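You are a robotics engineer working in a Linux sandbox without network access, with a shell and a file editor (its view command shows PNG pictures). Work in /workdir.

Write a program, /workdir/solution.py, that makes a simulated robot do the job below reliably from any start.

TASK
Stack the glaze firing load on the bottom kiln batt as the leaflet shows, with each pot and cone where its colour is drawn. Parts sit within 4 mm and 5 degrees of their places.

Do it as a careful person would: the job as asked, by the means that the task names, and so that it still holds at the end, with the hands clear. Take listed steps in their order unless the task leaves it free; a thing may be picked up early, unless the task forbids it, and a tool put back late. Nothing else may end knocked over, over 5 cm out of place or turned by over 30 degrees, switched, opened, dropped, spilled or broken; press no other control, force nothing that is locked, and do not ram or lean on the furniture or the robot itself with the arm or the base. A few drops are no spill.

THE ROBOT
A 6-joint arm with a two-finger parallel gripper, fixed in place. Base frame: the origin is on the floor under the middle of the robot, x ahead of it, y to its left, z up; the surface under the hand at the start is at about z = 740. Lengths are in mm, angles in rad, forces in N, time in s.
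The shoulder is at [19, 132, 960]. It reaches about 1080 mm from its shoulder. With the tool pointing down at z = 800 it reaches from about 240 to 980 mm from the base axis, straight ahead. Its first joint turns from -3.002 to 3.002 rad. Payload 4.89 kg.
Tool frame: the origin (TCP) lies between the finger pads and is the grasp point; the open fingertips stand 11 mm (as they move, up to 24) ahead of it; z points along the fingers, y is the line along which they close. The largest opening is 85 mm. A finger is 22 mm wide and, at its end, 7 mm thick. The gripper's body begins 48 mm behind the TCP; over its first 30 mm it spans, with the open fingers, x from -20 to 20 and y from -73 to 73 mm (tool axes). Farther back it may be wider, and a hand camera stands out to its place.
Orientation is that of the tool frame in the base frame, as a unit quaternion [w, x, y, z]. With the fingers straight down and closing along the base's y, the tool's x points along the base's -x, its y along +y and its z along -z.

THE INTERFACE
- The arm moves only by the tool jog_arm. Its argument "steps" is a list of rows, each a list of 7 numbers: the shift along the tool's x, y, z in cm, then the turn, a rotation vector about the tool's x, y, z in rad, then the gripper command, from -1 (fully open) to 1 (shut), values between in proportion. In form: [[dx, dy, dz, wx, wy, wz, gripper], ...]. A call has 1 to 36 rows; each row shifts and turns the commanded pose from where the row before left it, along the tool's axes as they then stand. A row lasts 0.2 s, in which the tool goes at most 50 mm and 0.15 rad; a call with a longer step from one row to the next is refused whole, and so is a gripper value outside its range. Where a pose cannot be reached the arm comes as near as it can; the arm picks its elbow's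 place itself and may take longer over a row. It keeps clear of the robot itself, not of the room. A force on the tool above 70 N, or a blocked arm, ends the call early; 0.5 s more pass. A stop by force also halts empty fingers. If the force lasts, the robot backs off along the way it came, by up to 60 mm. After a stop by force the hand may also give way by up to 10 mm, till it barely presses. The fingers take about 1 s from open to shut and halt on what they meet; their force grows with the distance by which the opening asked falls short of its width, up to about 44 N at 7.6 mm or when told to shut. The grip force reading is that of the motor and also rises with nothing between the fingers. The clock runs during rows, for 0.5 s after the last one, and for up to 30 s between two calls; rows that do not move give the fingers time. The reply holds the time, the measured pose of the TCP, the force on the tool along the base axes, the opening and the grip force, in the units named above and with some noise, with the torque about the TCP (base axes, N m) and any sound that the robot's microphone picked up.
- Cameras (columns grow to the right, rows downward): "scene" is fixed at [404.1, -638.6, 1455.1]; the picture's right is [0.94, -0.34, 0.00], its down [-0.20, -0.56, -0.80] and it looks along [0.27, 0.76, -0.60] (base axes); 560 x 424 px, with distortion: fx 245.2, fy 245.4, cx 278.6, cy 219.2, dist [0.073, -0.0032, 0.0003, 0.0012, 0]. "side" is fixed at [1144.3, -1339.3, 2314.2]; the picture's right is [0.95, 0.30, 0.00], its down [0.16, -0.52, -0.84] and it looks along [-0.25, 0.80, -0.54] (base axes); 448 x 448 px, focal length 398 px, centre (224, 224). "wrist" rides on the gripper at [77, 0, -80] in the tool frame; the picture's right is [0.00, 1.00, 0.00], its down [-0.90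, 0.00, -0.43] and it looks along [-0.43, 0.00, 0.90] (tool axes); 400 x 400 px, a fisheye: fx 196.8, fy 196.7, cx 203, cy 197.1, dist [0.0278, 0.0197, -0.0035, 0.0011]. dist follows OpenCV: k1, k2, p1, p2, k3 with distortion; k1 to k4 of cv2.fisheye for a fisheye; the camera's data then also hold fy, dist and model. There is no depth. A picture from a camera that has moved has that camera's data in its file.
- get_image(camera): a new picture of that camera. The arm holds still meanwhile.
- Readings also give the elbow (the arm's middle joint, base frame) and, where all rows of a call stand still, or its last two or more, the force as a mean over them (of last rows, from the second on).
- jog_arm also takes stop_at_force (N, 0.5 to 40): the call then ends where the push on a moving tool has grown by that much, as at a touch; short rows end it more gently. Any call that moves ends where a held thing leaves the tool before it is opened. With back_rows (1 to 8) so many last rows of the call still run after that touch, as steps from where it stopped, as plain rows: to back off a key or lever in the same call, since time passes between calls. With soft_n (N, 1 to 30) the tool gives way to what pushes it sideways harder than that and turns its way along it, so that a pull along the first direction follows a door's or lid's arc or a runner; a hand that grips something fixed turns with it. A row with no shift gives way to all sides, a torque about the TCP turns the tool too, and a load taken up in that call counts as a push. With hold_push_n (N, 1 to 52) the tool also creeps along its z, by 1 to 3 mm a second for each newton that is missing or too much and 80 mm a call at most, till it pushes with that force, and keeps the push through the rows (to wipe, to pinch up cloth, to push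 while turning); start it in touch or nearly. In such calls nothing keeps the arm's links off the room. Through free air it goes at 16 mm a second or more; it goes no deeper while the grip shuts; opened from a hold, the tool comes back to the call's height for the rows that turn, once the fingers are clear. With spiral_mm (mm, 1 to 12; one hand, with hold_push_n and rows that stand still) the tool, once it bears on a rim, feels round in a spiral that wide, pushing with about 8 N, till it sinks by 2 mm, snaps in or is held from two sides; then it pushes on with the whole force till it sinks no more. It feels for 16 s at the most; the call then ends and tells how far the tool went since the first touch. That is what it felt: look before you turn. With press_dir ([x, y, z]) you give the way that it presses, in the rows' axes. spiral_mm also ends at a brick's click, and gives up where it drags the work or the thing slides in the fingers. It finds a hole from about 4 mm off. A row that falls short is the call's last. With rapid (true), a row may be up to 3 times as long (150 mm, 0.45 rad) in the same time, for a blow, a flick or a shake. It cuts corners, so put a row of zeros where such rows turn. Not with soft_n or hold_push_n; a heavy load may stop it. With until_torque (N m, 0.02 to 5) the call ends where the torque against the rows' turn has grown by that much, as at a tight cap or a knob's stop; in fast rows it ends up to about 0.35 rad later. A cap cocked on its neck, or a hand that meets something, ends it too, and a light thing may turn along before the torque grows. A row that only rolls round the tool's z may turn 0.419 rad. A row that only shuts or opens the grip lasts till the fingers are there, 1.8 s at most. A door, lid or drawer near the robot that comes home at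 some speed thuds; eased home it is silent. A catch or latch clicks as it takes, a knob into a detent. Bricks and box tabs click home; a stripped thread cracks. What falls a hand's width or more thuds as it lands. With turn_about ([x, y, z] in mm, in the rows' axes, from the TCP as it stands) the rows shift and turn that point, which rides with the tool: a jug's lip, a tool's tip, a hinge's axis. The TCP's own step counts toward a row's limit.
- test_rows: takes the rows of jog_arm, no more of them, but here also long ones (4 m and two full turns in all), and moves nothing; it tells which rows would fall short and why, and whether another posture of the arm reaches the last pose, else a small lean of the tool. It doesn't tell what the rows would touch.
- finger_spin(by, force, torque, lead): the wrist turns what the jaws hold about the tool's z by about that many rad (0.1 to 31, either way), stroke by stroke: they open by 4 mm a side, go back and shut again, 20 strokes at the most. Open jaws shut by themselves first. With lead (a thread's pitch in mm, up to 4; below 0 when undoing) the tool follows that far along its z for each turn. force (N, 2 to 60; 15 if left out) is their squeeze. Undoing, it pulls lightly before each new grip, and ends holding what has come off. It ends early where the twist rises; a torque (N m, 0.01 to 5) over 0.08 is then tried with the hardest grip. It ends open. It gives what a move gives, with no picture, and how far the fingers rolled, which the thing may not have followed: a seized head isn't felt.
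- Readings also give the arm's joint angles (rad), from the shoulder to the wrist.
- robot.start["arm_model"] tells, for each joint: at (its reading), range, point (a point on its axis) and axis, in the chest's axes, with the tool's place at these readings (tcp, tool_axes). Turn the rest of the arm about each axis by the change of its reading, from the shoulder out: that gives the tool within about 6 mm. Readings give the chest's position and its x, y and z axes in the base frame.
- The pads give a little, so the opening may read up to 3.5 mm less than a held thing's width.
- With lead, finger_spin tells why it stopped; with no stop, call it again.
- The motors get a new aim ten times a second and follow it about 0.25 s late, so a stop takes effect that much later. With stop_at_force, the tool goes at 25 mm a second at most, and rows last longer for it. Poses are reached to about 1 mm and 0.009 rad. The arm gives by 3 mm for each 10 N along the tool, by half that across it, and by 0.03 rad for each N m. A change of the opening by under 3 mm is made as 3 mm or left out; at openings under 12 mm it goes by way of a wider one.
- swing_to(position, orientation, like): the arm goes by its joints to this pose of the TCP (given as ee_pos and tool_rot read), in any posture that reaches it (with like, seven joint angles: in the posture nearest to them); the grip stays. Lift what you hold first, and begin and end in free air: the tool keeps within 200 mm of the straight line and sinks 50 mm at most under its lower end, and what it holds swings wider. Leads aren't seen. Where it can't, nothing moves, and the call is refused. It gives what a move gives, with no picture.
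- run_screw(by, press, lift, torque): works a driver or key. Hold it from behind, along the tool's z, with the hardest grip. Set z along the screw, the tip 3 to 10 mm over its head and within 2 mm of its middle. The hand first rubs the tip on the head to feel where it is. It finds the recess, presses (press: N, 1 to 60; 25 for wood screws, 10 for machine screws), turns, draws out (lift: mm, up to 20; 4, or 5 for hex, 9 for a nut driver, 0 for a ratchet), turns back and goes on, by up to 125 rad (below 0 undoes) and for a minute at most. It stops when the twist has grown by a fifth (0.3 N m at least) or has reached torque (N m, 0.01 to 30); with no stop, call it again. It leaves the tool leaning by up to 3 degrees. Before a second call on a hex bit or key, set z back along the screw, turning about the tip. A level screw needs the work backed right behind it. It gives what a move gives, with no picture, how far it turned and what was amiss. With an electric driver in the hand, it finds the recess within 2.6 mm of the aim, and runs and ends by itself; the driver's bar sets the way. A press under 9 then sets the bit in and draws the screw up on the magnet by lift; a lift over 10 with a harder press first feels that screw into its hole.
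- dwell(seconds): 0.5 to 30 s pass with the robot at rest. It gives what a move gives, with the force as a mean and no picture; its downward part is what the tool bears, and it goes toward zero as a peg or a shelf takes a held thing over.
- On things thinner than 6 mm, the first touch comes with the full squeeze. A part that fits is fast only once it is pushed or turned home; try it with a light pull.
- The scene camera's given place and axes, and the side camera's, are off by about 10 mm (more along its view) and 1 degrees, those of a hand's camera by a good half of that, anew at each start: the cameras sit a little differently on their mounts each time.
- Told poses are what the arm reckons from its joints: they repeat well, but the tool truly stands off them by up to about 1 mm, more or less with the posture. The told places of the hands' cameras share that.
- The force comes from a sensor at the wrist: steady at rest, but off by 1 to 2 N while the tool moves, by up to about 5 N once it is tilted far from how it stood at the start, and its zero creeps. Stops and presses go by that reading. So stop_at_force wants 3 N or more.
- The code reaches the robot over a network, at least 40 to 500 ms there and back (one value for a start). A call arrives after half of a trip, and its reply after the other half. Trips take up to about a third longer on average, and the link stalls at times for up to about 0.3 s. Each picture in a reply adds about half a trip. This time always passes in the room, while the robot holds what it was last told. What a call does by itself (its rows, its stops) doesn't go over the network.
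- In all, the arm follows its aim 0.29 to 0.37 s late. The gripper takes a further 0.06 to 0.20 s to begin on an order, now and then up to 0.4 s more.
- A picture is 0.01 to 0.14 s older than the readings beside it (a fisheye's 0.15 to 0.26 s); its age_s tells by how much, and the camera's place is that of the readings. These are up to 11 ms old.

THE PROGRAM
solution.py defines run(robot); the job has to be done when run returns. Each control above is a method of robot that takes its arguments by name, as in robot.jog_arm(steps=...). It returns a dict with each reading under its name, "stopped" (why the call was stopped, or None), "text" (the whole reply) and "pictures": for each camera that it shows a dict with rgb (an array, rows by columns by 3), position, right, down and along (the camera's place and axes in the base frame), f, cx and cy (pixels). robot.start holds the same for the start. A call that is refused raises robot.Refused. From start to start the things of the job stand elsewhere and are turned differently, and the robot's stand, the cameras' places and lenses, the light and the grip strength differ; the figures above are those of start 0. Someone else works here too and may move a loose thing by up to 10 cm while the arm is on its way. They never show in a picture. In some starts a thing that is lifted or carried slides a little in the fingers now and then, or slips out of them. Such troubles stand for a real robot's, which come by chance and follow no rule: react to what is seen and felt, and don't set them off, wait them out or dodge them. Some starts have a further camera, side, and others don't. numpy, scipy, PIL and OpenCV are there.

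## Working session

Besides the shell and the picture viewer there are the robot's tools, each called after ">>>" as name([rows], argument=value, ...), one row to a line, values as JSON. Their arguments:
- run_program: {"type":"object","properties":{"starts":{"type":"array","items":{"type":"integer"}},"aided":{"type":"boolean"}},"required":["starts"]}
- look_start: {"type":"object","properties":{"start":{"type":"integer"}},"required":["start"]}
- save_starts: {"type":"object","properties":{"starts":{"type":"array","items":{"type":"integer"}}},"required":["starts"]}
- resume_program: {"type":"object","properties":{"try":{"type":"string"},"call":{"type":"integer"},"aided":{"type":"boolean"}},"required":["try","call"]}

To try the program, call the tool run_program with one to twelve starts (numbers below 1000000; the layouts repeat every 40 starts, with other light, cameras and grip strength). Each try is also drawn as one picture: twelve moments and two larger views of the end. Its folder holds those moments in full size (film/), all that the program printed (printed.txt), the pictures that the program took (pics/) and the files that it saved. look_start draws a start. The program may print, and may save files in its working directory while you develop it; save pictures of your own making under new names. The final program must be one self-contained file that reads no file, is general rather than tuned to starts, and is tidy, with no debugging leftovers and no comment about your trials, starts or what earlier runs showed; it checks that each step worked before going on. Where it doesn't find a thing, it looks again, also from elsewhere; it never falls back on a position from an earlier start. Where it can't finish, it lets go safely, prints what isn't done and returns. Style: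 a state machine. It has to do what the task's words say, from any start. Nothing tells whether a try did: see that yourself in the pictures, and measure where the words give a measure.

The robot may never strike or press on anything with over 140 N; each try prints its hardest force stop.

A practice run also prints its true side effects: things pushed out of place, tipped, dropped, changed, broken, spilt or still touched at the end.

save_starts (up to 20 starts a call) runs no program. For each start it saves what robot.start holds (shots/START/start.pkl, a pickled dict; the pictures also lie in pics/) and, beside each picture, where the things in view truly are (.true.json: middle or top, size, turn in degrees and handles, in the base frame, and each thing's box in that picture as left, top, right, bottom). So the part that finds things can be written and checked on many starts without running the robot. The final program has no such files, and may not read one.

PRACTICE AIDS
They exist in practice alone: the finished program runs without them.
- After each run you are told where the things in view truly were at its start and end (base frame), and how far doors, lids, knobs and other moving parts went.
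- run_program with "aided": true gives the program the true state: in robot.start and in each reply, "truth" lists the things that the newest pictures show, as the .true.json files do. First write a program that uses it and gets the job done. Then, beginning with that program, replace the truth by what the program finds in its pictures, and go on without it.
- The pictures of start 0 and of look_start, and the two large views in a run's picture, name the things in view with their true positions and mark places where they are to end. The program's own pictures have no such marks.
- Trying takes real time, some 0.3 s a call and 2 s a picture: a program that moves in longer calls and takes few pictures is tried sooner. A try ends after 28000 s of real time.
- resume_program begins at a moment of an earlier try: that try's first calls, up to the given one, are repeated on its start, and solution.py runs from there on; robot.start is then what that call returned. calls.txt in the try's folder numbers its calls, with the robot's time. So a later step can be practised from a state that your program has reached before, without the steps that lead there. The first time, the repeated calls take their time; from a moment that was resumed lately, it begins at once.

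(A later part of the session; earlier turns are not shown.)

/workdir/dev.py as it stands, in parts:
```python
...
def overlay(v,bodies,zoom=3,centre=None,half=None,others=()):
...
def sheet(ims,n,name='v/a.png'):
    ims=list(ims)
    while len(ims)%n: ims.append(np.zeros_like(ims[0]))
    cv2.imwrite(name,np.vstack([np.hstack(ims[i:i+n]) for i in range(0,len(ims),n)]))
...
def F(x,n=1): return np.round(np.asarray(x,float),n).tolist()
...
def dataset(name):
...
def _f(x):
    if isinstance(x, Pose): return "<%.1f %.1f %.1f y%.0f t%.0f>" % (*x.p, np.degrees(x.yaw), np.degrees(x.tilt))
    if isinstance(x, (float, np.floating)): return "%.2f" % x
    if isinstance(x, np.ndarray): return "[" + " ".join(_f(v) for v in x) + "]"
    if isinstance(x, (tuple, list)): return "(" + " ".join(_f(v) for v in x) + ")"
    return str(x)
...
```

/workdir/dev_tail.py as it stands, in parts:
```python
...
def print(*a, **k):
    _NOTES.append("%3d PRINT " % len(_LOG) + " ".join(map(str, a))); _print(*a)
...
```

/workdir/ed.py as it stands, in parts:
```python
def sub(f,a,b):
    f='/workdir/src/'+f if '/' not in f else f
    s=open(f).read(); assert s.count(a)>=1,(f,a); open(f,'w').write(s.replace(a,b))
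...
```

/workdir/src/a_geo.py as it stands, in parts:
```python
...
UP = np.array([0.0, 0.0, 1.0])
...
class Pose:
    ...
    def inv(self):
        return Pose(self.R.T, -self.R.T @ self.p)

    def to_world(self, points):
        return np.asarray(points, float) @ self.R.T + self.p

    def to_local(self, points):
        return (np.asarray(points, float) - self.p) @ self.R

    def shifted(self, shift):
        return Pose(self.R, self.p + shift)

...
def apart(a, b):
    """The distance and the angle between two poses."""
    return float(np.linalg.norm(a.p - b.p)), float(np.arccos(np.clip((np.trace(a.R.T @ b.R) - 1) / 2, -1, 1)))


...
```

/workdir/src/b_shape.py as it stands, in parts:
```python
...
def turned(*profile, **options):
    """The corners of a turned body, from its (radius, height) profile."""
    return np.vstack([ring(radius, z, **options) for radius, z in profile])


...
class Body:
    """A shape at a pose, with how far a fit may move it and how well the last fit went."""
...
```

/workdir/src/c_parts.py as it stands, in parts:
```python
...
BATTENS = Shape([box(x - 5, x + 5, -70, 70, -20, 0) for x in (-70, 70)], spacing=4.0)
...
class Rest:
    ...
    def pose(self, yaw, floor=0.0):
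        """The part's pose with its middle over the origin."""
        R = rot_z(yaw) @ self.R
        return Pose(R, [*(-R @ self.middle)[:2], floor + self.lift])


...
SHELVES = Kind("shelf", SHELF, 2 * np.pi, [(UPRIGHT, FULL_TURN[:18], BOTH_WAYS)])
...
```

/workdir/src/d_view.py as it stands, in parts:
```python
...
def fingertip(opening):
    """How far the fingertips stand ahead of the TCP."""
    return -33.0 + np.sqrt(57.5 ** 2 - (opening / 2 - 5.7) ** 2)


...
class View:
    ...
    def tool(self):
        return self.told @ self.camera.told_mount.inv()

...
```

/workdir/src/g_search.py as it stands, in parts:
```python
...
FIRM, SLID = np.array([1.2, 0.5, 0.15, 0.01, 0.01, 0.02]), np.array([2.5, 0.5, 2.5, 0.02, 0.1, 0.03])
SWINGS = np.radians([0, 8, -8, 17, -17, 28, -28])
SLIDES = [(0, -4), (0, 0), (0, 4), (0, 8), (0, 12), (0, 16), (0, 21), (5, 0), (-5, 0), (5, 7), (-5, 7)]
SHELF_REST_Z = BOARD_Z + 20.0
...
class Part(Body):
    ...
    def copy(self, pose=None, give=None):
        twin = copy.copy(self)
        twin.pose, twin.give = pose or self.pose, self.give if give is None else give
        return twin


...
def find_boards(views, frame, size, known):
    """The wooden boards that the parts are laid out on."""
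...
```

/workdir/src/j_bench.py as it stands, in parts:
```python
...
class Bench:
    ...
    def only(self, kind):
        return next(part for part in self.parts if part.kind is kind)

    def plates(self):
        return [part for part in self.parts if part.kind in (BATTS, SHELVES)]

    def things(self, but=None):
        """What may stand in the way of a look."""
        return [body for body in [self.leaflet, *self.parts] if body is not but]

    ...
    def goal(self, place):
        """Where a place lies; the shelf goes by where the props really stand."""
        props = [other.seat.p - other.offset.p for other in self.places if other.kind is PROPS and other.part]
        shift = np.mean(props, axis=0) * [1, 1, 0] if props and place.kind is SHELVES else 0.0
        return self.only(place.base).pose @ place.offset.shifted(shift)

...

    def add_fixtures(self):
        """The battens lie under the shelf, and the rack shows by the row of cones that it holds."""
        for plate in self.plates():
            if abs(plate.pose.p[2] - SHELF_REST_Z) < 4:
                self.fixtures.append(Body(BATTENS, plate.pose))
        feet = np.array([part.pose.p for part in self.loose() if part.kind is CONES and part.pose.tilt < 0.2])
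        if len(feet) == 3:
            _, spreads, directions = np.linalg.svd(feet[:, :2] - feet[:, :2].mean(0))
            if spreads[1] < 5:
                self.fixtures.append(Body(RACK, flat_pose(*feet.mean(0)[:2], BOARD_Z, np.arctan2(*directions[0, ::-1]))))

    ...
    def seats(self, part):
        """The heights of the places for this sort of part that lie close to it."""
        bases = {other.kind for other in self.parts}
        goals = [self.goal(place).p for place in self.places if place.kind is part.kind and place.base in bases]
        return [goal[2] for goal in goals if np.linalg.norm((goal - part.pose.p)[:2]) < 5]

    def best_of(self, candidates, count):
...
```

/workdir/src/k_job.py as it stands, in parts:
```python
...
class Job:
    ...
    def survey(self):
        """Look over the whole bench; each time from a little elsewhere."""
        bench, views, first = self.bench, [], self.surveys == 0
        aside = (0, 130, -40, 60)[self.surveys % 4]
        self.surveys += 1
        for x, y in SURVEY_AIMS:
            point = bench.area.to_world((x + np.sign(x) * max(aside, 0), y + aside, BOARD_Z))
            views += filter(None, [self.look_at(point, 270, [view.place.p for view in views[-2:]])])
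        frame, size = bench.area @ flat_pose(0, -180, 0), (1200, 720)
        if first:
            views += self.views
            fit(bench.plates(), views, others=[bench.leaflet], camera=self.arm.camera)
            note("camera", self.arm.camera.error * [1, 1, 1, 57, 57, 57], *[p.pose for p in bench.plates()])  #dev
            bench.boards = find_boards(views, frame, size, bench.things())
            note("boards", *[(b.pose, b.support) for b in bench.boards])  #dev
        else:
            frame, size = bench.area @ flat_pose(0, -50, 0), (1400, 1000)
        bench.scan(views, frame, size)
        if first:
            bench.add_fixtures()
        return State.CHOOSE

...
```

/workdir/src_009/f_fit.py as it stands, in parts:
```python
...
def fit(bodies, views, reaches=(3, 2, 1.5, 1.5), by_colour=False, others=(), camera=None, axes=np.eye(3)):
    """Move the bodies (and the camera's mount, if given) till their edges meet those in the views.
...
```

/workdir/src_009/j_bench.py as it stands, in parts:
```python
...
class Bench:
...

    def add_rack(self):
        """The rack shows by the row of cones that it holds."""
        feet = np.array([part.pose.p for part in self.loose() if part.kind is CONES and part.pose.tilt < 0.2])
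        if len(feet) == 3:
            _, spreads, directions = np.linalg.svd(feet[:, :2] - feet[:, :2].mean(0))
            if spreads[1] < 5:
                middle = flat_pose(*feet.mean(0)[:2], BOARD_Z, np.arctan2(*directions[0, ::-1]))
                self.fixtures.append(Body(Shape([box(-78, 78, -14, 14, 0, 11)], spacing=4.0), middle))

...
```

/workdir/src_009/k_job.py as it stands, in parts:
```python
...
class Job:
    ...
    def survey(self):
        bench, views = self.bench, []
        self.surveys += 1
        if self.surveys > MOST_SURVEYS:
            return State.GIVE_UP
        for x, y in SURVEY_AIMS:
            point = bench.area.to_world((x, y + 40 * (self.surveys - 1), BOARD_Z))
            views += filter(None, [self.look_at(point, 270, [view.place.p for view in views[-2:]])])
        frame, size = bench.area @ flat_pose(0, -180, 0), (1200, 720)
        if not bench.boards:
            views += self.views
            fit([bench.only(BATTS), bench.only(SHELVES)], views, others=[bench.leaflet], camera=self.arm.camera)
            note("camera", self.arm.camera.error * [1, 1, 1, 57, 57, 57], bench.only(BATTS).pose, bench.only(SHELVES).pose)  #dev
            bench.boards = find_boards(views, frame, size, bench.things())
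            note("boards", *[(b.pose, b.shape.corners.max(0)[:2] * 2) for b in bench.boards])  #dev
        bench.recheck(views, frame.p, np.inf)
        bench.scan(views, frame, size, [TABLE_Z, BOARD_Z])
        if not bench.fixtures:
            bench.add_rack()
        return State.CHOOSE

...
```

```bash
cd /workdir && cat src/h_plan.py src/i_arm.py; cat t_search.py t_hand.py dev_tail.py build.py
```

```text
from g_search import *
# ---------------------------------------------------------------- keeping clear


@lru_cache(maxsize=None)
def hand_shape(opening):
    return Shape(hand_pieces(opening), spacing=5.0)


def arm_balls(q):
    """Centres and radii of balls that fill the arm, the gripper's body and the camera."""
    elbow, end, side, wrist, tool = arm_points(q)
    z, link = tool.R[:, 2], unit(wrist - end - WRIST_SIDE * side)
    rods = [((ARM_FOOT + elbow) / 2 + UPPER_ARM_SIDE * side, elbow + UPPER_ARM_SIDE * side, 54, 10),
            (elbow + 15 * side, elbow + 150 * side, 59, 7),
            (elbow + FOREARM_SIDE * side, end + FOREARM_SIDE * side, 42, 18),
            (end - 10 * side, end + WRIST_SIDE * side, 46, 7),
            (end + WRIST_SIDE * side - 20 * link, wrist + 20 * link, 46, 7),
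            (wrist - 20 * z, tool.p - 110 * z, 44, 8),
            (tool.to_world((80, 0, -92)), tool.to_world((45, 0, -130)), 29, 3)]
    return (np.vstack([np.linspace(a, b, count) for a, b, _, count in rods]),
            np.concatenate([np.full(count, radius) for _, _, radius, count in rods]))


class Room:
    """The things to keep clear of."""

    def __init__(self, bodies):
        skins = [body.pose.to_world(body.shape.skin) for body in bodies]
        self.leaflets = [body for body in bodies if body.shape is LEAFLET]
        self.slabs = [body for body in bodies if body.shape.radius > 70 and body.shape is not LEAFLET]
        self.small = np.vstack([np.zeros((0, 3))] + [skin for skin, body in zip(skins, bodies) if body.shape.radius <= 70])
        self.tree = cKDTree(np.vstack([np.zeros((1, 3))] + skins))

    def arm_gap(self, q):
        centres, radii = arm_balls(q)
        distances = self.tree.query(centres, distance_upper_bound=100)[0]
        return float((np.minimum(distances, centres[:, 2] - TABLE_Z) - radii).min())

    def gaps(self, body):
        """A body's distance from small things, from the leaflet and from slabs or the table."""
        near = self.small[np.abs(self.small - body.centre).max(1) < body.shape.radius + 15]
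        skin = body.pose.to_world(body.shape.skin)
        low = skin[skin[:, 2] < max([TABLE_Z] + [slab.top for slab in self.slabs]) + 25]
        return (body.gap(near).min(initial=40.0),
                min([40.0] + [leaflet.gap(skin).min() for leaflet in self.leaflets]),
                min([skin[:, 2].min() - TABLE_Z] + [slab.gap(low).min(initial=40.0) for slab in self.slabs]))

    def tightness(self, tool, opening, reach=0.0):
        """A cost for having the hand there: infinite if that is out of reach or touches something."""
        q = joints_for(tool)
        if q is None:
            return np.inf
        arm = self.arm_gap(q)
        if arm < 3:
            return np.inf
        small, leaflet, slab = self.gaps(Body(hand_shape(round(opening)), tool.shifted(reach * tool.R[:, 2])))
        if small < 2 or leaflet < 5 or slab < 1:
            return np.inf
        return (2.0 * np.exp(-(small - 2) / 4) + 2.0 * np.exp(-(min(arm, leaflet) - 3) / 7) + 0.3 * np.exp(-slab)
                + 2.0 * np.exp(-(q[2] - JOINT_LOW[2]) / 0.15) + 0.5 * np.exp(-(JOINT_HIGH[5] - abs(q[5])) / 0.1))

    def column(self, tool, grip, opening):
        """The cost of coming straight down to a pose with open fingers, which reach farther as they shut."""
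        cost, reach = 0.0, fingertip(grip.width) - fingertip(opening)
        for rise in (0, 18, 45, 80):
            cost = max(cost, self.tightness(tool.shifted(rise * UP), opening, reach))
            if cost == np.inf:
                break
        return cost


# ---------------------------------------------------------------- choosing a grip

EVERY_WAY = np.radians(np.arange(0, 360, 15))
LEANS = np.radians([0, 8, 16, 24, 32, 40, 50, 60, 75, 90, 105, 120, 135, 150, 180])
SKEWS = np.radians([0, 15, -15, 28, -28, 38, -38, 48, -48])
TIPS, RELEASE = "tips", 12.0

# For each kind: headings of the hand, the width, and ways to set the pads, as
# (place along the hand's heading, height on the part, depth from the fingertips or TIPS, cost).
GRIPS = {
    SETTERS: (EVERY_WAY, 51.0, [(0, 2.0, TIPS, 0.0), (0, 4.5, TIPS, 0.8)]),
    POTS: (EVERY_WAY, 46.0, [(0, 39, 12, 0.0), (0, 39, 6, 0.5)]),
    PROPS: (EVERY_WAY, 26.0, [(0, 48, 14, 0.0), (0, 48, 5, 0.3), (0, 57, 8, 0.6), (0, 34, 5, 0.8)]),
    SHELVES: (np.radians([90, 270]), 31.5, [(0, -5.0, TIPS, 0.0), (0, 1.5, TIPS, 1.0)]),
    HOLDERS: (np.radians([0, 180]), 28.0, [(0, 2.0, TIPS, 0.0), (0, 6.0, TIPS, 1.0)]
              + [(place, 2.0, TIPS, abs(place) / 20) for place in (-44, -32, -18, 18, 32, 44)]),
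    CONES: (np.radians([0, 60, 120, 180, 240, 300]), 13.5, [(0, 15.0, TIPS, 0.0), (0, 19.0, TIPS, 1.0)]),
}


class Grip:
    """A way to hold a part: hold is the part's pose in the tool frame.

    With a skew, the fingers come down at that angle to the part and turn it as they shut.
    """

    def __init__(self, kind, yaw, lean, way, skew):
        _, self.width, ways = GRIPS[kind]
        place, height, depth, self.cost = ways[way]
        self.skew = skew
        self.opening = min(85.0, (self.width + 22 * abs(np.sin(skew))) / np.cos(skew) + RELEASE + 2)
        self.cost += 1.2 * min(abs(lean), 1.0) ** 1.5 + (1.0 + 3 * abs(skew) if skew else 0.0)
        self.sort = (way, lean) if kind.period == ROUND else (way, lean, yaw)
        R, tip = tool_rotation(yaw, lean), fingertip(self.width)
        spot = place * heading(yaw) + height * UP
        if kind is CONES:
            spot += 2.25 * np.cos(3 * yaw) * heading(yaw - np.pi / 2)
        if depth is TIPS:
            pad = R @ (-7 * np.clip(lean / 0.45, -1, 1), 0, tip - 4)
            pad[2] = min((R @ (x, 0, tip))[2] for x in (-11, 11))
        else:
            pad = R @ (0, 0, tip - depth)
        self.hold = Pose(R, spot - pad).inv()
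        self.approach = Pose(rot_z(skew) @ R, spot - rot_z(skew) @ pad)


@lru_cache(maxsize=None)
def grips_for(kind):
    yaws, _, ways = GRIPS[kind]
    leans = [sign * lean for lean in LEANS for sign in ((1, -1) if 0 < lean < np.pi else (1,))
             if lean < (0.3 if kind is SHELVES else 0.9 if ways[0][2] is TIPS else 4.0)]
    skews = SKEWS if kind is HOLDERS else [0.0]
    return [Grip(kind, yaw, lean, way, skew) for yaw in yaws for lean in leans for way in range(len(ways))
            for skew in skews]


def equivalents(kind, pose):
    """The poses in which a part of this kind would look the same."""
    turns = EVERY_WAY if kind.period == ROUND else np.arange(0, 2 * np.pi - 0.1, kind.period)
    return [pose @ flat_pose(0, 0, 0, turn) for turn in turns]


def levelled(part):
    """The part's pose; a round one is spun till its y axis lies level."""
    if part.kind.period != ROUND or part.pose.tilt < 0.05:
        return part.pose
    up = part.pose.R[2]
    return part.pose @ flat_pose(0, 0, 0, np.arctan2(up[1], up[0]))


def handy(tool):
    """Whether the fingers point downward and close about level."""
    return tool.R[2, 2] < -0.4 and abs(tool.R[2, 1]) < 0.42


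def best_setting(kind, goal, grip, room, hold=None, roll=None):
    """The cheapest tool pose that puts a part in this grip at the goal, as (cost, tool)."""
    best = (np.inf, None)
    tools = [pose @ (hold or grip.hold).inv() for pose in equivalents(kind, goal)]
    joints = [joints_for(tool) if handy(tool) else None for tool in tools]
    options = [(0.15 * abs(q[5] - (roll or 0.0)), tool) for q, tool in zip(joints, tools) if q is not None]
    for cost, tool in sorted(options, key=lambda option: option[0]):
        if cost + 0.1 < best[0]:
            best = min(best, (cost + room.column(tool, grip, grip.width + RELEASE), tool), key=lambda option: option[0])
    return best


def plan_move(part, goal, others, shunned=()):
    """The cheapest grip that both takes the part and sets it at the goal, as (cost, grip, tool at the part)."""
    here = Room(others if part.kind is SHELVES else [*others, part])
    there, pose = Room(others), levelled(part)
    options, settings, best = [], {}, (np.inf, None, None)
    for grip in grips_for(part.kind):
        tool = pose @ grip.approach
        if handy(tool) and joints_for(tool) is not None:
            options.append((grip.cost + 3 * abs(tool.R[2, 1]) + 1.5 * sum(grip is old for old in shunned), grip, tool))
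    for cost, grip, tool in sorted(options, key=lambda option: option[0]):
        if cost + min(settings.values(), default=0.0) * 0.8 + 0.15 > best[0]:
            break
        if cost + settings.get(grip.sort, 0.0) < best[0]:
            cost += here.column(tool, grip, grip.opening)
            if grip.skew and cost < best[0] and min(there.gaps(Body(part.shape, (tool @ grip.hold).shifted(3 * UP)))) < 1:
                continue
            if cost < best[0]:
                if grip.sort not in settings:
                    settings[grip.sort] = best_setting(part.kind, goal, grip, there)[0]
                best = min(best, (cost + settings[grip.sort], grip, tool), key=lambda option: option[0])
    return best


# ---------------------------------------------------------------- routes and places to look from

CRUISING_Z = BOARD_Z + 80.0


def straight(a, b):
    distance, angle = apart(a, b)
    count = int(max(distance / 20, angle / 0.08)) + 1
    return [between(a, b, (index + 1) / count) for index in range(count)]


def swing(a, b):
    """The poses on the way from a to b when all joints turn evenly."""
    first, last = joints_for(a, 0.12), joints_for(b, 0.12)
    count = int(max(apart(a, b)[0] / 18, np.abs(last - first).max() / 0.08)) + 1
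    return [arm_points(q)[4] for q in np.linspace(first, last, count + 1)[1:-1]] + [b]


def raised(tool, height):
    """The pose lifted to a height, and drawn in if that is needed to reach it."""
    inward = unit((ARM_FOOT - tool.p) * [1, 1, 0])
    for back in range(0, 260, 20):
        pose = tool.shifted(max(0.0, height - tool.p[2]) * UP + back * inward)
        if joints_for(pose, 0.12) is not None:
            return pose
    return None


def find_route(start, goal, room, opening, load=None):
    """A clear way, as low as may be: straight up, round by the joints and straight down. None if there is none."""

    def gaps(tool):
        q = joints_for(tool, 0.12)
        if q is None:
            return np.full(4, -np.inf)
        around = room.gaps(Body(hand_shape(round(opening)), tool))
        if load:
            around = np.minimum(around, room.gaps(Body(load[0], tool @ load[1])))
        return np.array([room.arm_gap(q), *around])

    needed = np.minimum([8, 15, 15, 15], np.minimum(gaps(start), gaps(goal)) - 1.5)
    hanging = max(tool.p[2] - Body(load[0], tool @ load[1]).bottom for tool in (start, goal)) if load else 24.0
    for lift in (0, 30, 60, 100, 160, 240, 330):
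        height = max(min(start.p[2], goal.p[2]), CRUISING_Z + hanging) + lift
        up, over = raised(start, height), raised(goal, height)
        if up is not None and over is not None:
            path = straight(start, up) + swing(up, over) + straight(over, goal)
            if all(np.all(gaps(pose) >= needed) for pose in path):
                return path
    return None


def find_vantage(arm, point, distance, bodies, seen_from=(), facing=None):
    """A pose that shows a point, from another side than the given eyes did. None if there is none."""
    room, mount, out = Room(bodies), arm.camera.mount, np.arctan2(*(point - ARM_FOOT)[1::-1])
    screens = [body for body in bodies if body.gap(point) > 8]
    options = []
    for yaw in EVERY_WAY:
        for lean, towards in ((0, 0), (0.3, out), (0.55, out), (0.35, yaw)):
            R = tool_rotation(yaw, lean, towards)
            for back, farther in ((0, 0), (0, 70), (70, 0), (140, 0), (0, 160)):
                eye = point - R @ mount.R[:, 2] * (distance + farther) - back * heading(out)
                tool = Pose(R, eye - R @ mount.p)
                q = joints_for(tool) if min(eye[2], tool.p[2]) > 865 else None
                if q is not None:
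                    cost = 0.6 * lean + (back + farther) / 90 + np.abs(q - arm.joints) @ [0.5, 0.3, 0.3, 0.2, 0.3, 0.2]
                    cost += sum(2.5 * np.exp(-(angle_between(eye - point, old - point) / 0.5) ** 2) for old in seen_from)
                    cost += 0 if facing is None else 4 * angle_between(eye - point, facing) ** 2
                    options.append((cost, tool, eye))
    best = (np.inf, None)
    for cost, tool, eye in sorted(options, key=lambda option: option[0]):
        if cost > best[0]:
            break
        if not Body(hand_shape(85), tool).hides(point[None], eye, 12)[0]:
            cost += 2 * room.tightness(tool, 85) + 3 * any(body.hides(point[None], eye)[0] for body in screens)
            best = min(best, (cost, tool), key=lambda option: option[0])
    return best[1]
from h_plan import *
# ---------------------------------------------------------------- driving the robot


class Trouble(Exception):
    """A move or a check did not work out."""


class Arm:
    """The robot's controls, in terms of tool poses and openings."""

    def __init__(self, robot):
        self.robot, self.opening = robot, 85.0
        self.read(robot.start)
        self.camera = Camera(robot.start["pictures"]["wrist"], self.tool)

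    def read(self, reply):
        self.tool = Pose(rotation_of(reply["tool_rot"]), reply["ee_pos"])
        self.joints = np.delete(reply["joint angles"], 2)
        self.width, self.stopped = float(reply["width"]), reply.get("stopped")
        self.force, self.grip_force = np.array(reply["ft_force"], float), float(reply["finger_force"])  #dev

    def jog(self, poses, still=0, **options):
        """Go through the poses, one a row. Returns why the arm stopped early, or None."""
        poses, command = [*poses, *[poses[-1]] * still], float(np.clip(1 - 2 * self.opening / 85, -1, 1))
        for first in range(0, len(poses), 36):
            chunk = [self.tool, *poses[first:first + 36]]
            rows = [[*(a.to_local(b.p) / 10).tolist(), *rotvec(a.R.T @ b.R).tolist(), command]
                    for a, b in zip(chunk, chunk[1:])]
            try:
                self.read(self.robot.jog_arm(steps=rows, **options))
            except self.robot.Refused as refusal:
                raise Trouble(f"a move was refused ({refusal})") from refusal
            if self.stopped:
                break
        return self.stopped

    def follow(self, path, pace=1.0, still=3):
        """Run along a path, speeding up and slowing down gently."""
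        path = [self.tool, *path]
        rows = np.cumsum([0] + [max(np.divide(apart(a, b), (43 * pace, 0.135 * pace))) + 1e-6
                                for a, b in zip(path, path[1:])])
        count = int(rows[-1]) + 3
        speeds = np.minimum(np.minimum(np.arange(count) + 1, count - np.arange(count)), 3)
        places = np.interp(np.cumsum(speeds) / speeds.sum() * rows[-1], rows, np.arange(len(path)))
        poses = [between(path[int(place)], path[min(int(place) + 1, len(path) - 1)], place % 1) for place in places]
        if self.jog(poses, still):
            raise Trouble(self.stopped)
        if apart(self.tool, path[-1])[0] > 6:
            raise Trouble("the arm fell short of a pose")

    def line(self, goal, pace=0.6, still=3):
        self.follow(straight(self.tool, goal), pace, still)

    def feel(self, waypoints, force, slow=0.0):
        """Go through waypoints, the last stretch slowly, till the tool meets something. Returns whether it did."""
        poses, end = [], waypoints[-1]
        for a, b in zip([self.tool, *waypoints], waypoints):
            count = int(max(np.divide(apart(a, b), (1.2, 0.01)))) + 1
            poses += [between(a, b, (index + 1) / count) for index in range(count)]
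        return bool(self.jog([pose for index, pose in enumerate(poses)
                              if index % 4 == 3 or apart(pose, end)[0] <= slow + 1e-6], stop_at_force=force))

    def set_opening(self, opening):
        if opening != self.opening:
            self.opening = opening
            self.jog([self.tool], 1)

    def look(self):
        picture = self.robot.get_image(camera="wrist")["pictures"]["wrist"]
        self.camera.note(picture, self.tool)
        return View(picture, self.camera, self.width)
from dev import *
def sets(name):
    if name[:3] in('006','007'):
        cam,V,T,P,L=setup('/workdir/runs/'+name); return [v for v in V if v.tag in('survey','over')],P,L,T
    cam,V=dataset(name); k=next(i for i,v in enumerate(V) if v.state not in('overview','calibrate','read','survey')); v=V[k]
    P=[of(v,BATTS),of(v,SHELVES)]; L=v.leaflet
    return [v for v in V[:k] if v.state!='read'],P,L,truth_of(int(name.split('start')[1]))
for name in sys.argv[1:]:
    S,P,L,T=sets(name); t0=time.time(); B=Bench(P,L); fr,size=B.area@flat_pose(0,-180,0),(1200,720)
    B.boards=find_boards(S,fr,size,B.things()); B.scan(S,fr,size); o=[]
    for kind,col,n in KIT:
        K=[p for p in B.parts if p.kind is kind and p.colour==col]
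        tt=[t for t in T if kind.name in t['name'].split()[-1] and (kind not in(POTS,CONES) or col in t['name'])]
        def d(c):
            if not tt: return '' if c.pose.tilt<.1 else f'?t{np.degrees(c.pose.tilt):.0f}'
            t=min(tt,key=lambda t:np.linalg.norm(c.centre-t['centre'])); e=np.linalg.norm(c.centre-t['centre']); dt=np.degrees(c.pose.tilt)-t['tilt']
            return 'X' if e>20 else '' if e<3 and abs(dt)<4 else f'!{e:.0f}mm{dt:.0f}deg'
        o.append(kind.name[0]+col[0]+':'+','.join(f"{c.score*100:.0f}{d(c)}" for c in K)+'-MISS'*(n-len(K)))
    print(name,round(time.time()-t0),*o,flush=True)
from dev import *
rng=np.random.default_rng(1); R={}
for name in sys.argv[1:]:
    cam,V=dataset(name); last=None
    for v in V:
        if v.state=='place' and v.call-(last or 0)>12:
            last=v.call; p=v.part; tool=v.tool; hold=tool.inv()@p.pose; t0=time.time()
            a=find_in_hand(p,v,hold); d=tool.to_local(a.pose.p)-hold.p
            o=[]
            for k in range(3):
                sw=rng.normal(0,.15); sl=np.array([rng.normal(0,3),0,-abs(rng.normal(0,4))])
                h=tool.inv()@a.pose.turned(sw*tool.R[:,1],tool.to_world((0,0,14))).shifted(tool.R@sl)
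                b=find_in_hand(p,v,h); o.append('%.1f/%.1f/%.0f'%(np.linalg.norm((b.pose.p-a.pose.p)[:2]),(b.pose.p-a.pose.p)[2],np.degrees(apart(a.pose,b.pose)[1])))
            print(name[-1],v.call,p.kind.name,'firm' if a.give is FIRM else 'SLID',F(d),'%.0f %.2f %d'%(np.degrees(apart(a.pose,p.pose)[1]),a.support,a.seen),'|',*o,'%.1fs'%((time.time()-t0)/4),flush=True)

import pickle, time, os, traceback
_T0 = time.time(); _SN = []; _LOG = []
def _f(x):
    if isinstance(x, Pose):
        return "<%.1f %.1f %.1f y%.1f t%.1f>" % (*x.p, np.degrees(x.yaw), np.degrees(x.tilt))
    if isinstance(x, (bool, np.bool_)): return str(bool(x))
    if isinstance(x, (float, np.floating)): return "%.2f" % x
    if isinstance(x, np.ndarray): return "[" + " ".join(_f(v) for v in x) + "]"
    if isinstance(x, (tuple, list)): return "(" + " ".join(_f(v) for v in x) + ")"
    return str(x)
_NOTES = []
def note(*a):
    _NOTES.append("%3d %4.0f " % (len(_LOG), time.time() - _T0) + " ".join(_f(x) for x in a))
    if os.environ.get("LOUD"): print(_NOTES[-1], flush=True)
def snap(view, bodies, others, zoom=2):
    im = cv2.resize(view.rgb.astype(np.uint8)[:, :, ::-1], None, fx=zoom, fy=zoom, interpolation=cv2.INTER_CUBIC).copy()
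    for b in bodies:
        _, px, _, k = visible_contour(b, view, in_the_way(others, b, view.place.p))
        for p, kk in zip((px + .5) * zoom - .5, k):
            cv2.circle(im, tuple((p * 16).round().astype(int)), 12, [(0, 0, 255), (255, 0, 255), (0, 200, 0)][kk], -1, cv2.LINE_AA, 4)
    _SN.append(("s%03d" % len(_LOG), cv2.imencode(".jpg", im, [1, 88])[1]))
class _Rec:
    def __init__(s, r): s.r, s.start, s.Refused = r, r.start, r.Refused
    def __getattr__(s, n):
        def f(**k):
            o = getattr(s.r, n)(**k); _LOG.append((n, k, o)); return o
        return f
_print = print
def print(*a, **k):
    _NOTES.append("%3d PRINT " % len(_LOG) + " ".join(map(str, a))); _print(*a)
def run(robot):
    global JOB
    try:
        JOB = Job(_Rec(robot)); JOB.run()
    except Exception as e:
        if type(e).__name__ == "Stop": raise
        print(traceback.format_exc()[-600:])
    finally:
        if not os.environ.get("LOUD"):
            open("notes.txt", "w").write("\n".join(_NOTES) + "\n")
            pickle.dump((robot.start, _LOG, _SN), open("log.pkl", "wb"))
            _print("calls", len(_LOG), "real", round(time.time() - _T0), "cpu", round(time.process_time()))
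import glob,sys,re
dev = len(sys.argv)<2 or sys.argv[1]!='final'
out=[]
for f in sorted(glob.glob('/workdir/src/[a-z]_*.py')):
    lines=[l for l in open(f).read().split('\n') if not re.match(r'from [a-z]_\w+ import \*',l) and (dev or not l.endswith('#dev'))]
    out.append('\n'.join(lines).strip('\n'))
s='\n\n\n'.join(out)+'\n'
if dev: s+=open('/workdir/dev_tail.py').read()
open('/workdir/solution.py','w').write(s); compile(s,'solution.py','exec'); print(len(s.split('\n')),'lines')
```

```bash
cd /workdir && cat ed.py dev.py | head -90 && python - <<'E'
from ed import *
sub('j_bench','''    def add_fixtures(self):
        """The battens lie under the shelf, and the rack shows by the row of cones that it holds."""
        for plate in self.plates():
            if abs(plate.pose.p[2] - SHELF_REST_Z) < 4:
                self.fixtures.append(Body(BATTENS, plate.pose))
        feet''','''    def add_rack(self):
        """The rack shows by the row of cones that it holds."""
        feet''')
sub('j_bench','''        return [goal[2] for goal in goals if np.linalg.norm((goal - part.pose.p)[:2]) < 5]
''','''        on_battens = [SHELF_REST_Z] * (part.kind is SHELVES)
        return [goal[2] for goal in goals if np.linalg.norm((goal - part.pose.p)[:2]) < 5] + on_battens
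''')
sub('j_bench','''        """The heights of the places for this sort of part that lie close to it."""''','''        """The heights of the seats for this sort of part that lie close to it."""''')
sub('k_job','''            bench.boards = find_boards(views, frame, size, bench.things())
''','''            bench.boards = find_boards(views, frame, size, bench.things())
            bench.fixtures = [Body(BATTENS, bench.only(SHELVES).pose)]
''')
sub('k_job','bench.add_fixtures()','bench.add_rack()')
E
sed -i 's/B.scan(S,fr,size)/B.fixtures=[Body(BATTENS,P[1].pose)]; S[0].camera.cast=colour_cast(P,S); [v.forget() for v in S]; B.scan(S,fr,size)/' t_search.py; python build.py; export OMP_NUM_THREADS=1 OPENBLAS_NUM_THREADS=1; python t_search.py 009_start3 009_start5 & python t_search.py 009_start6 009_start1; wait
```

```text
def sub(f,a,b):
    f='/workdir/src/'+f if '/' not in f else f
    s=open(f).read(); assert s.count(a)>=1,(f,a); open(f,'w').write(s.replace(a,b))
def between(f,a,b,new):
    f='/workdir/src/'+f if '/' not in f else f
    s=open(f).read(); i=s.index(a); j=s.index(b,i+1) if b else len(s); open(f,'w').write(s[:i]+new+s[j:])
import sys,pickle,glob,os,time; sys.path.insert(0,'/workdir/src')
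import importlib
for f in sorted(glob.glob('/workdir/src/[a-j]_*.py')):
    globals().update(vars(importlib.import_module(os.path.basename(f)[:-3])))
np.set_printoptions(suppress=True,linewidth=200)
def load(path):
    L=pickle.load(open(path+'/log.pkl','rb'))
    s=L[0]['state']; cam=Camera(L[0]['pictures']['wrist'],Pose(rotation_of(s['tool_rot']),s['ee_pos']))
    V=[];T={}
    for l in L:
        v=View(l['pictures']['wrist'],cam,l['state']['width']); v.tag=l.get('tag'); v.truth=l.get('truth',[]); V.append(v)
        for t in l.get('truth',[]): T[(t['name'],tuple(t['centre']))]=t
    return cam,V,list(T.values())
def named(T,n): return [t for t in T if n in t['name']]
def tpose(t): return flat_pose(*t['centre'][:2],t['foot_top_z'][0],np.radians(t['yaw']))
def overlay(v,bodies,zoom=3,centre=None,half=None,others=()):
    im=cv2.resize(v.rgb.astype(np.uint8)[:,:,::-1],None,fx=zoom,fy=zoom,interpolation=cv2.INTER_CUBIC).copy()
    m=cv2.resize(v.clear,None,fx=zoom,fy=zoom); cs,_=cv2.findContours((m>.5).astype(np.uint8),cv2.RETR_LIST,cv2.CHAIN_APPROX_NONE); cv2.drawContours(im,cs,-1,(255,255,0),1)
    for b in bodies:
        _,px,_,k=visible_contour(b,v,[o for o in [*bodies,*others] if o is not b])
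        for p,kk in zip((px+.5)*zoom-.5,k): cv2.circle(im,tuple((p*16).round().astype(int)),12,[(0,0,255),(255,0,255),(0,200,0)][kk],-1,cv2.LINE_AA,4)
    if centre is not None:
        c=((v.pixels(np.asarray(centre,float))+.5)*zoom).astype(int); h=int(half*zoom)
        im=cv2.copyMakeBorder(im,2000,2000,2000,2000,cv2.BORDER_CONSTANT)[c[1]-h+2000:c[1]+h+2000,c[0]-h+2000:c[0]+h+2000]
    return im
def sheet(ims,n,name='v/a.png'):
    ims=list(ims)
    while len(ims)%n: ims.append(np.zeros_like(ims[0]))
    cv2.imwrite(name,np.vstack([np.hstack(ims[i:i+n]) for i in range(0,len(ims),n)]))
RUNS=sorted(glob.glob('/workdir/runs/007_*'))+sorted(glob.glob('/workdir/runs/006_*'))
def calibrated(r):
    cam,V,T=load(r)
    b=Body(BATT,tpose(named(T,'batt')[0]),LEVEL); s=Body(SHELF,tpose(named(T,'shelf')[0]),LEVEL*[1,1,100,1,1,1])
    fit([b,s],V,(10,8,6,4,3,2,1.5,1.5),camera=cam); cam.calibrated=True
    for v in V: v.forget()
    return cam,V,T,b,s

def setup(r):
    cam,V,T=load(r); O=[v for v in V if v.tag=='over']
    P=find_plates(O,cam); cam.calibrated=True
    for v in V: v.forget()
    fit(P,V,(3,2,1.5,1.5),camera=cam)
    L=find_leaflet(O,P)
    return cam,V,T,P,L
def F(x,n=1): return np.round(np.asarray(x,float),n).tolist()
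KINDS={k.name:k for k in(BATTS,SHELVES,SETTERS,POTS,PROPS,HOLDERS,CONES)}
def dataset(name):
    r=glob.glob('/workdir/runs/'+name)[0]; st,L,*rest=pickle.load(open(r+'/log.pkl','rb'))
    D=pickle.load(open(r+'/set.pkl','rb')) if os.path.exists(r+'/set.pkl') else rest[1]
    cam=Camera(st['pictures']['wrist'],Pose(rotation_of(st['tool_rot']),st['ee_pos'])); cam.told_mount=Pose(*D['mount']); cam.correct(D['error']); cam.calibrated=True
    leaflet=Body(LEAFLET,Pose(*D['leaflet']),LEVEL,'white'); V=[]
    for k in D['looks']:
        o=L[k['call']-1][2]; v=View(o['pictures']['wrist'],cam,k['width']); v.call,v.state,v.truth=k['call'],k['state'],o.get('truth',[]); v.parts=[]; v.part=None; v.leaflet=leaflet
        for n,c,p,held,placed,mine in k['parts']:
            q=Part(KINDS[n],c,Pose(*p)); q.held,q.placed=held,placed; v.parts.append(q)
            if mine: v.part=q
        v.goal=k['goal'] and Pose(*k['goal']); V.append(v)
    return cam,V
def of(v,kind): return next(p for p in v.parts if p.kind is kind)
def rest(v,p): return [q for q in v.parts if q is not p]+[v.leaflet]
import builtins
def _f(x):
    if isinstance(x, Pose): return "<%.1f %.1f %.1f y%.0f t%.0f>" % (*x.p, np.degrees(x.yaw), np.degrees(x.tilt))
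    if isinstance(x, (float, np.floating)): return "%.2f" % x
    if isinstance(x, np.ndarray): return "[" + " ".join(_f(v) for v in x) + "]"
    if isinstance(x, (tuple, list)): return "(" + " ".join(_f(v) for v in x) + ")"
    return str(x)
builtins.note=lambda *a: os.environ.get('LOUD') and print(*map(_f,a),flush=True)
def truth_of(start):
    import json; T={}
    for f in glob.glob(f'/workdir/shots/{start%40}/pics/*.true.json'):
        J=json.load(open(f))
        for t in (J if isinstance(J,list) else J['things']): T[(t['name'],tuple(t['centre']))]=t
    return list(T.values())
2166 lines
009_start6 32 bw:0!4mm0deg sw:77 pb:56 py:57 pt:59 pp:51 pg:55 ht:72 sw:66,67,61 pw:58,57,60 cr:56 cw:52 cg:49
009_start3 33 bw:0!4mm0deg sw:73 pb:47 py:56 pt:54 pp:52 pg:55 ht:69 sw:67,64,65 pw:58,54,55 cr:53!4mm0deg cw:52!3mm0deg cg:55
009_start1 23 bw:0!4mm0deg sw:79 pb:57 py:49 pt:58 pp:59 pg:60 ht:73 sw:60,59,54 pw:54,54,47 cr:63 cw:57 cg:57
009_start5 23 bw:0!4mm0deg sw:75 pb:57 py:57 pt:50 pp:51 pg:57 ht:67 sw:64,61,62 pw:57,55,66 cr:53 cw:62 cg:53Traceback (most recent call last):
  File "<stdin>", line 2, in <module>
  File "/workdir/ed.py", line 3, in sub
    s=open(f).read(); assert s.count(a)>=1,(f,a); open(f,'w').write(s.replace(a,b))
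      ~~~~^^^
FileNotFoundError: [Errno 2] No such file or directory: '/workdir/src/j_bench'
```

```bash
cd /workdir && sed -i "s#f='/workdir/src/'+f if '/' not in f else f#f='/workdir/src/'+f.removesuffix('.py')+'.py' if '/' not in f else f#" ed.py && python - <<'E'
from ed import *
sub('j_bench','''    def add_fixtures(self):
        """The battens lie under the shelf, and the rack shows by the row of cones that it holds."""
        for plate in self.plates():
            if abs(plate.pose.p[2] - SHELF_REST_Z) < 4:
                self.fixtures.append(Body(BATTENS, plate.pose))
        feet''','''    def add_rack(self):
        """The rack shows by the row of cones that it holds."""
        feet''')
sub('j_bench','''        return [goal[2] for goal in goals if np.linalg.norm((goal - part.pose.p)[:2]) < 5]
''','''        on_battens = [SHELF_REST_Z] * (part.kind is SHELVES)
        return [goal[2] for goal in goals if np.linalg.norm((goal - part.pose.p)[:2]) < 5] + on_battens
''')
sub('j_bench','''        """The heights of the places for this sort of part that lie close to it."""''','''        """The heights of the seats for this sort of part that lie close to it."""''')
sub('k_job','''            bench.boards = find_boards(views, frame, size, bench.things())
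''','''            bench.boards = find_boards(views, frame, size, bench.things())
            bench.fixtures = [Body(BATTENS, bench.only(SHELVES).pose)]
''')
sub('k_job','bench.add_fixtures()','bench.add_rack()')
E
python build.py; export OMP_NUM_THREADS=1 OPENBLAS_NUM_THREADS=1; python t_hand.py 009_start6 | head -30
```

```text
2165 lines
6 55 setter firm [-0.1, -0.5, -0.0] 0 0.60 71 | 1.3/1.3/2 0.2/0.2/0 0.2/0.2/0 0.3s
6 69 setter firm [-0.4, 0.5, -0.0] 0 0.59 76 | 0.1/0.2/0 0.2/-0.3/1 1.0/1.7/4 0.3s
6 83 setter firm [-0.2, -0.5, 0.0] 0 0.59 72 | 1.5/-0.6/0 0.6/-0.2/0 2.1/-0.8/1 0.3s
6 97 pot firm [-0.1, 0.8, 0.1] 0 0.62 86 | 0.2/-0.2/0 0.2/-0.3/0 0.1/-0.1/0 0.4s
6 111 pot firm [-0.7, 0.6, -0.0] 0 0.65 86 | 0.1/-0.1/0 0.0/0.0/0 0.1/0.2/0 0.4s
6 125 pot firm [0.6, -0.4, -0.1] 0 0.60 84 | 0.4/0.7/0 0.4/0.6/0 0.4/0.7/0 0.4s
6 139 prop firm [-0.8, -0.0, -0.0] 1 0.56 69 | 0.3/-0.8/1 0.3/-0.7/1 0.1/-0.4/0 0.4s
6 171 pot SLID [-4.0, 1.1, -0.5] 0 0.75 87 | 0.1/-0.1/0 0.1/-0.1/0 0.1/-0.0/0 0.4s
6 185 prop firm [-0.3, 0.6, -0.0] 1 0.56 67 | 0.1/-0.4/1 0.1/-0.5/1 0.1/-0.4/1 0.4s
6 260 prop firm [-0.4, -0.3, -0.3] 1 0.41 75 | 11.7/-1.5/2 0.1/-0.6/2 0.3/-0.5/2 0.4s
```

```bash
cd /workdir && export OMP_NUM_THREADS=1 OPENBLAS_NUM_THREADS=1; cat > t.py <<'E'
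from dev import *
cam,V=dataset('009_start6')
v=[v for v in V if v.call==260][0]; p=v.part; tool=v.tool; hold=tool.inv()@p.pose
print(_f(tool) if 0 else F(tool.p),F(tool.R[:,2],2),F(p.pose.p))
firm=p.copy(tool@hold,FIRM); pads, across, tries = tool.to_world((0, 0, fingertip(v.opening) - 9)), tool.R[:, 1], []
for swing in SWINGS:
    for ahead, down in SLIDES:
        slide = ahead * np.cross(across, UP) - down * UP
        tries.append(p.copy(firm.pose.turned(swing * across, pads).shifted(slide), SLID))
        fit(tries[-1:], [v], (5, 3, 2, 1.5, 1.5), axes=tool.R)
tries.sort(key=lambda o:-o.support)
for o in tries[:8]: print(round(o.support,2),o.seen,F(o.pose.to_world(firm.pose.to_local(pads))-pads),F(np.degrees(apart(o.pose,firm.pose)[1])))
fit([firm], [v], (3, 2, 1.5, 1.5), axes=tool.R)
sheet([overlay(v,[b],4,firm.centre,70) for b in (firm,tries[0])],2)
E
python t.py
```

```text
[909.0, 116.9, 850.0] [0.5, 0.16, -0.85] [917.2, 119.7, 786.7]
0.75 78 [10.5, 3.6, -1.2] 1.8
0.75 78 [10.5, 3.5, -1.2] 1.8
0.75 78 [10.3, 3.5, -1.1] 1.9
0.49 76 [2.8, 0.6, -0.2] 3.1
0.49 76 [2.5, 0.5, -0.2] 2.9
0.47 76 [0.6, -0.1, 0.1] 3.8
0.47 76 [1.5, 0.9, -0.9] 12.4
0.47 76 [0.8, -0.0, -0.0] 4.1
```

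View /workdir/v/a.png

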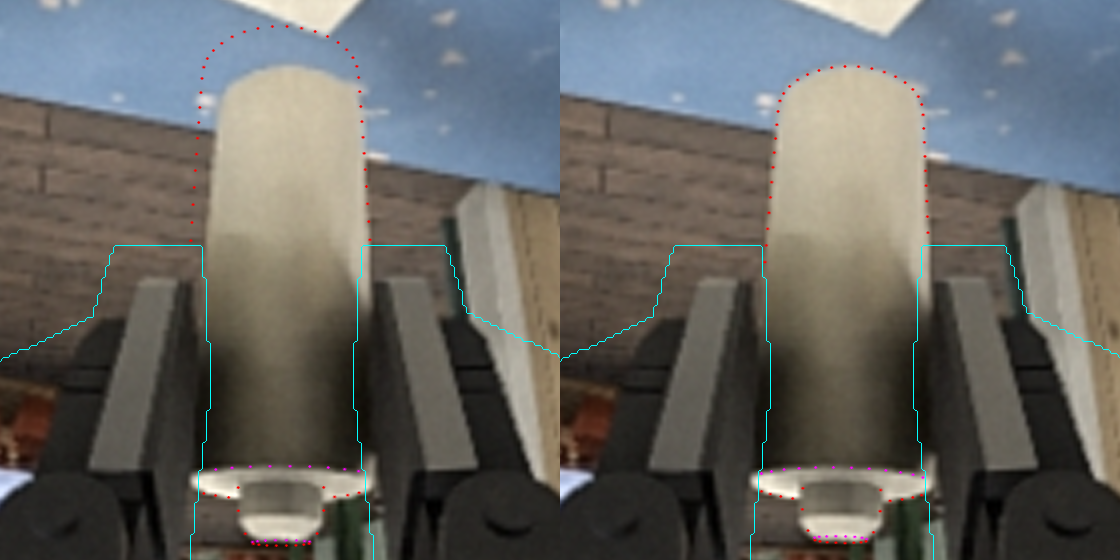

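```bash
cd /workdir && awk '$1>=245 && $1<=300' runs/009_start6/notes.txt | cut -c1-200 | head -50
```

```text
248 1113 probe 12 True [-2.21 1.19 0.37] [0.20 -1.00 0.30]
250 1120 == CHECK
251 1122 track batt <2.0 -0.6 -0.0 y0.1 t0.0> 0.61 228
251 1122 check <-0.1 -0.9 0.0 y-89.9 t0.0> (0.91 0.00) 0.56 126
251 1122 == CHOOSE
251 1122 plan step 4: white prop at [-88.0, -58.0] on the batt <409.5 -422.8 753.7 y40.4 t90.5> 1.65 ((1 0.56) 0.00) [-1.04 1.18 0.78 0.94 1.72 -0.09]
251 1122 == LOCATE
253 1132 locate [1.43 -1.08 -0.72] 0.65 0.96 108 (0.99)
253 1132 == PICK
256 1145 gripped <-0.6 -0.2 0.9 y-0.3 t0.3> [-2.00 -0.50 0.10] 26.00 34.30
258 1154 == CARRY
259 1170 == PLACE
260 1172 in hand True ([-1.40 -0.08 -0.04] 0.88 0.40) ([-1.74 -0.08 0.75] 2.89 0.49) 25.60
260 1172 track batt <1.3 0.7 -0.0 y0.6 t0.0> 0.68 78
262 1178 in hand True ([-0.25 0.06 0.04] 0.06 0.43) ([-1.57 0.08 1.47] 0.65 0.51) 25.60
262 1178 track batt <-0.1 0.5 -0.0 y0.2 t0.0> 0.70 64
265 1189 probe 0 True [-0.24 -0.06 11.43] [0.80 -1.40 1.40]
268 1198 in hand True ([0.12 0.00 0.02] 0.33 0.44) ([-1.84 0.09 1.83] 0.42 0.53) 25.60
268 1198 track batt <0.2 -0.1 -0.0 y0.3 t0.0> 0.66 65
270 1206 probe 1 True [0.42 -0.28 11.27] [0.30 -2.00 1.00]
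274 1220 probe 2 True [1.72 -0.18 11.37] [0.60 -1.70 0.40]
280 1239 probe 3 True [1.22 0.52 11.57] [0.40 -1.50 1.10]
286 1259 probe 4 True [-1.08 0.52 11.37] [0.90 -1.90 1.00]
291 1276 probe 5 True [-0.68 0.02 11.37] [0.90 -1.80 1.00]
295 1289 probe 6 True [-0.58 -1.28 11.17] [0.30 -2.00 1.20]
300 1306 probe 7 True [0.12 -0.58 11.27] [0.50 -1.90 1.00]
```

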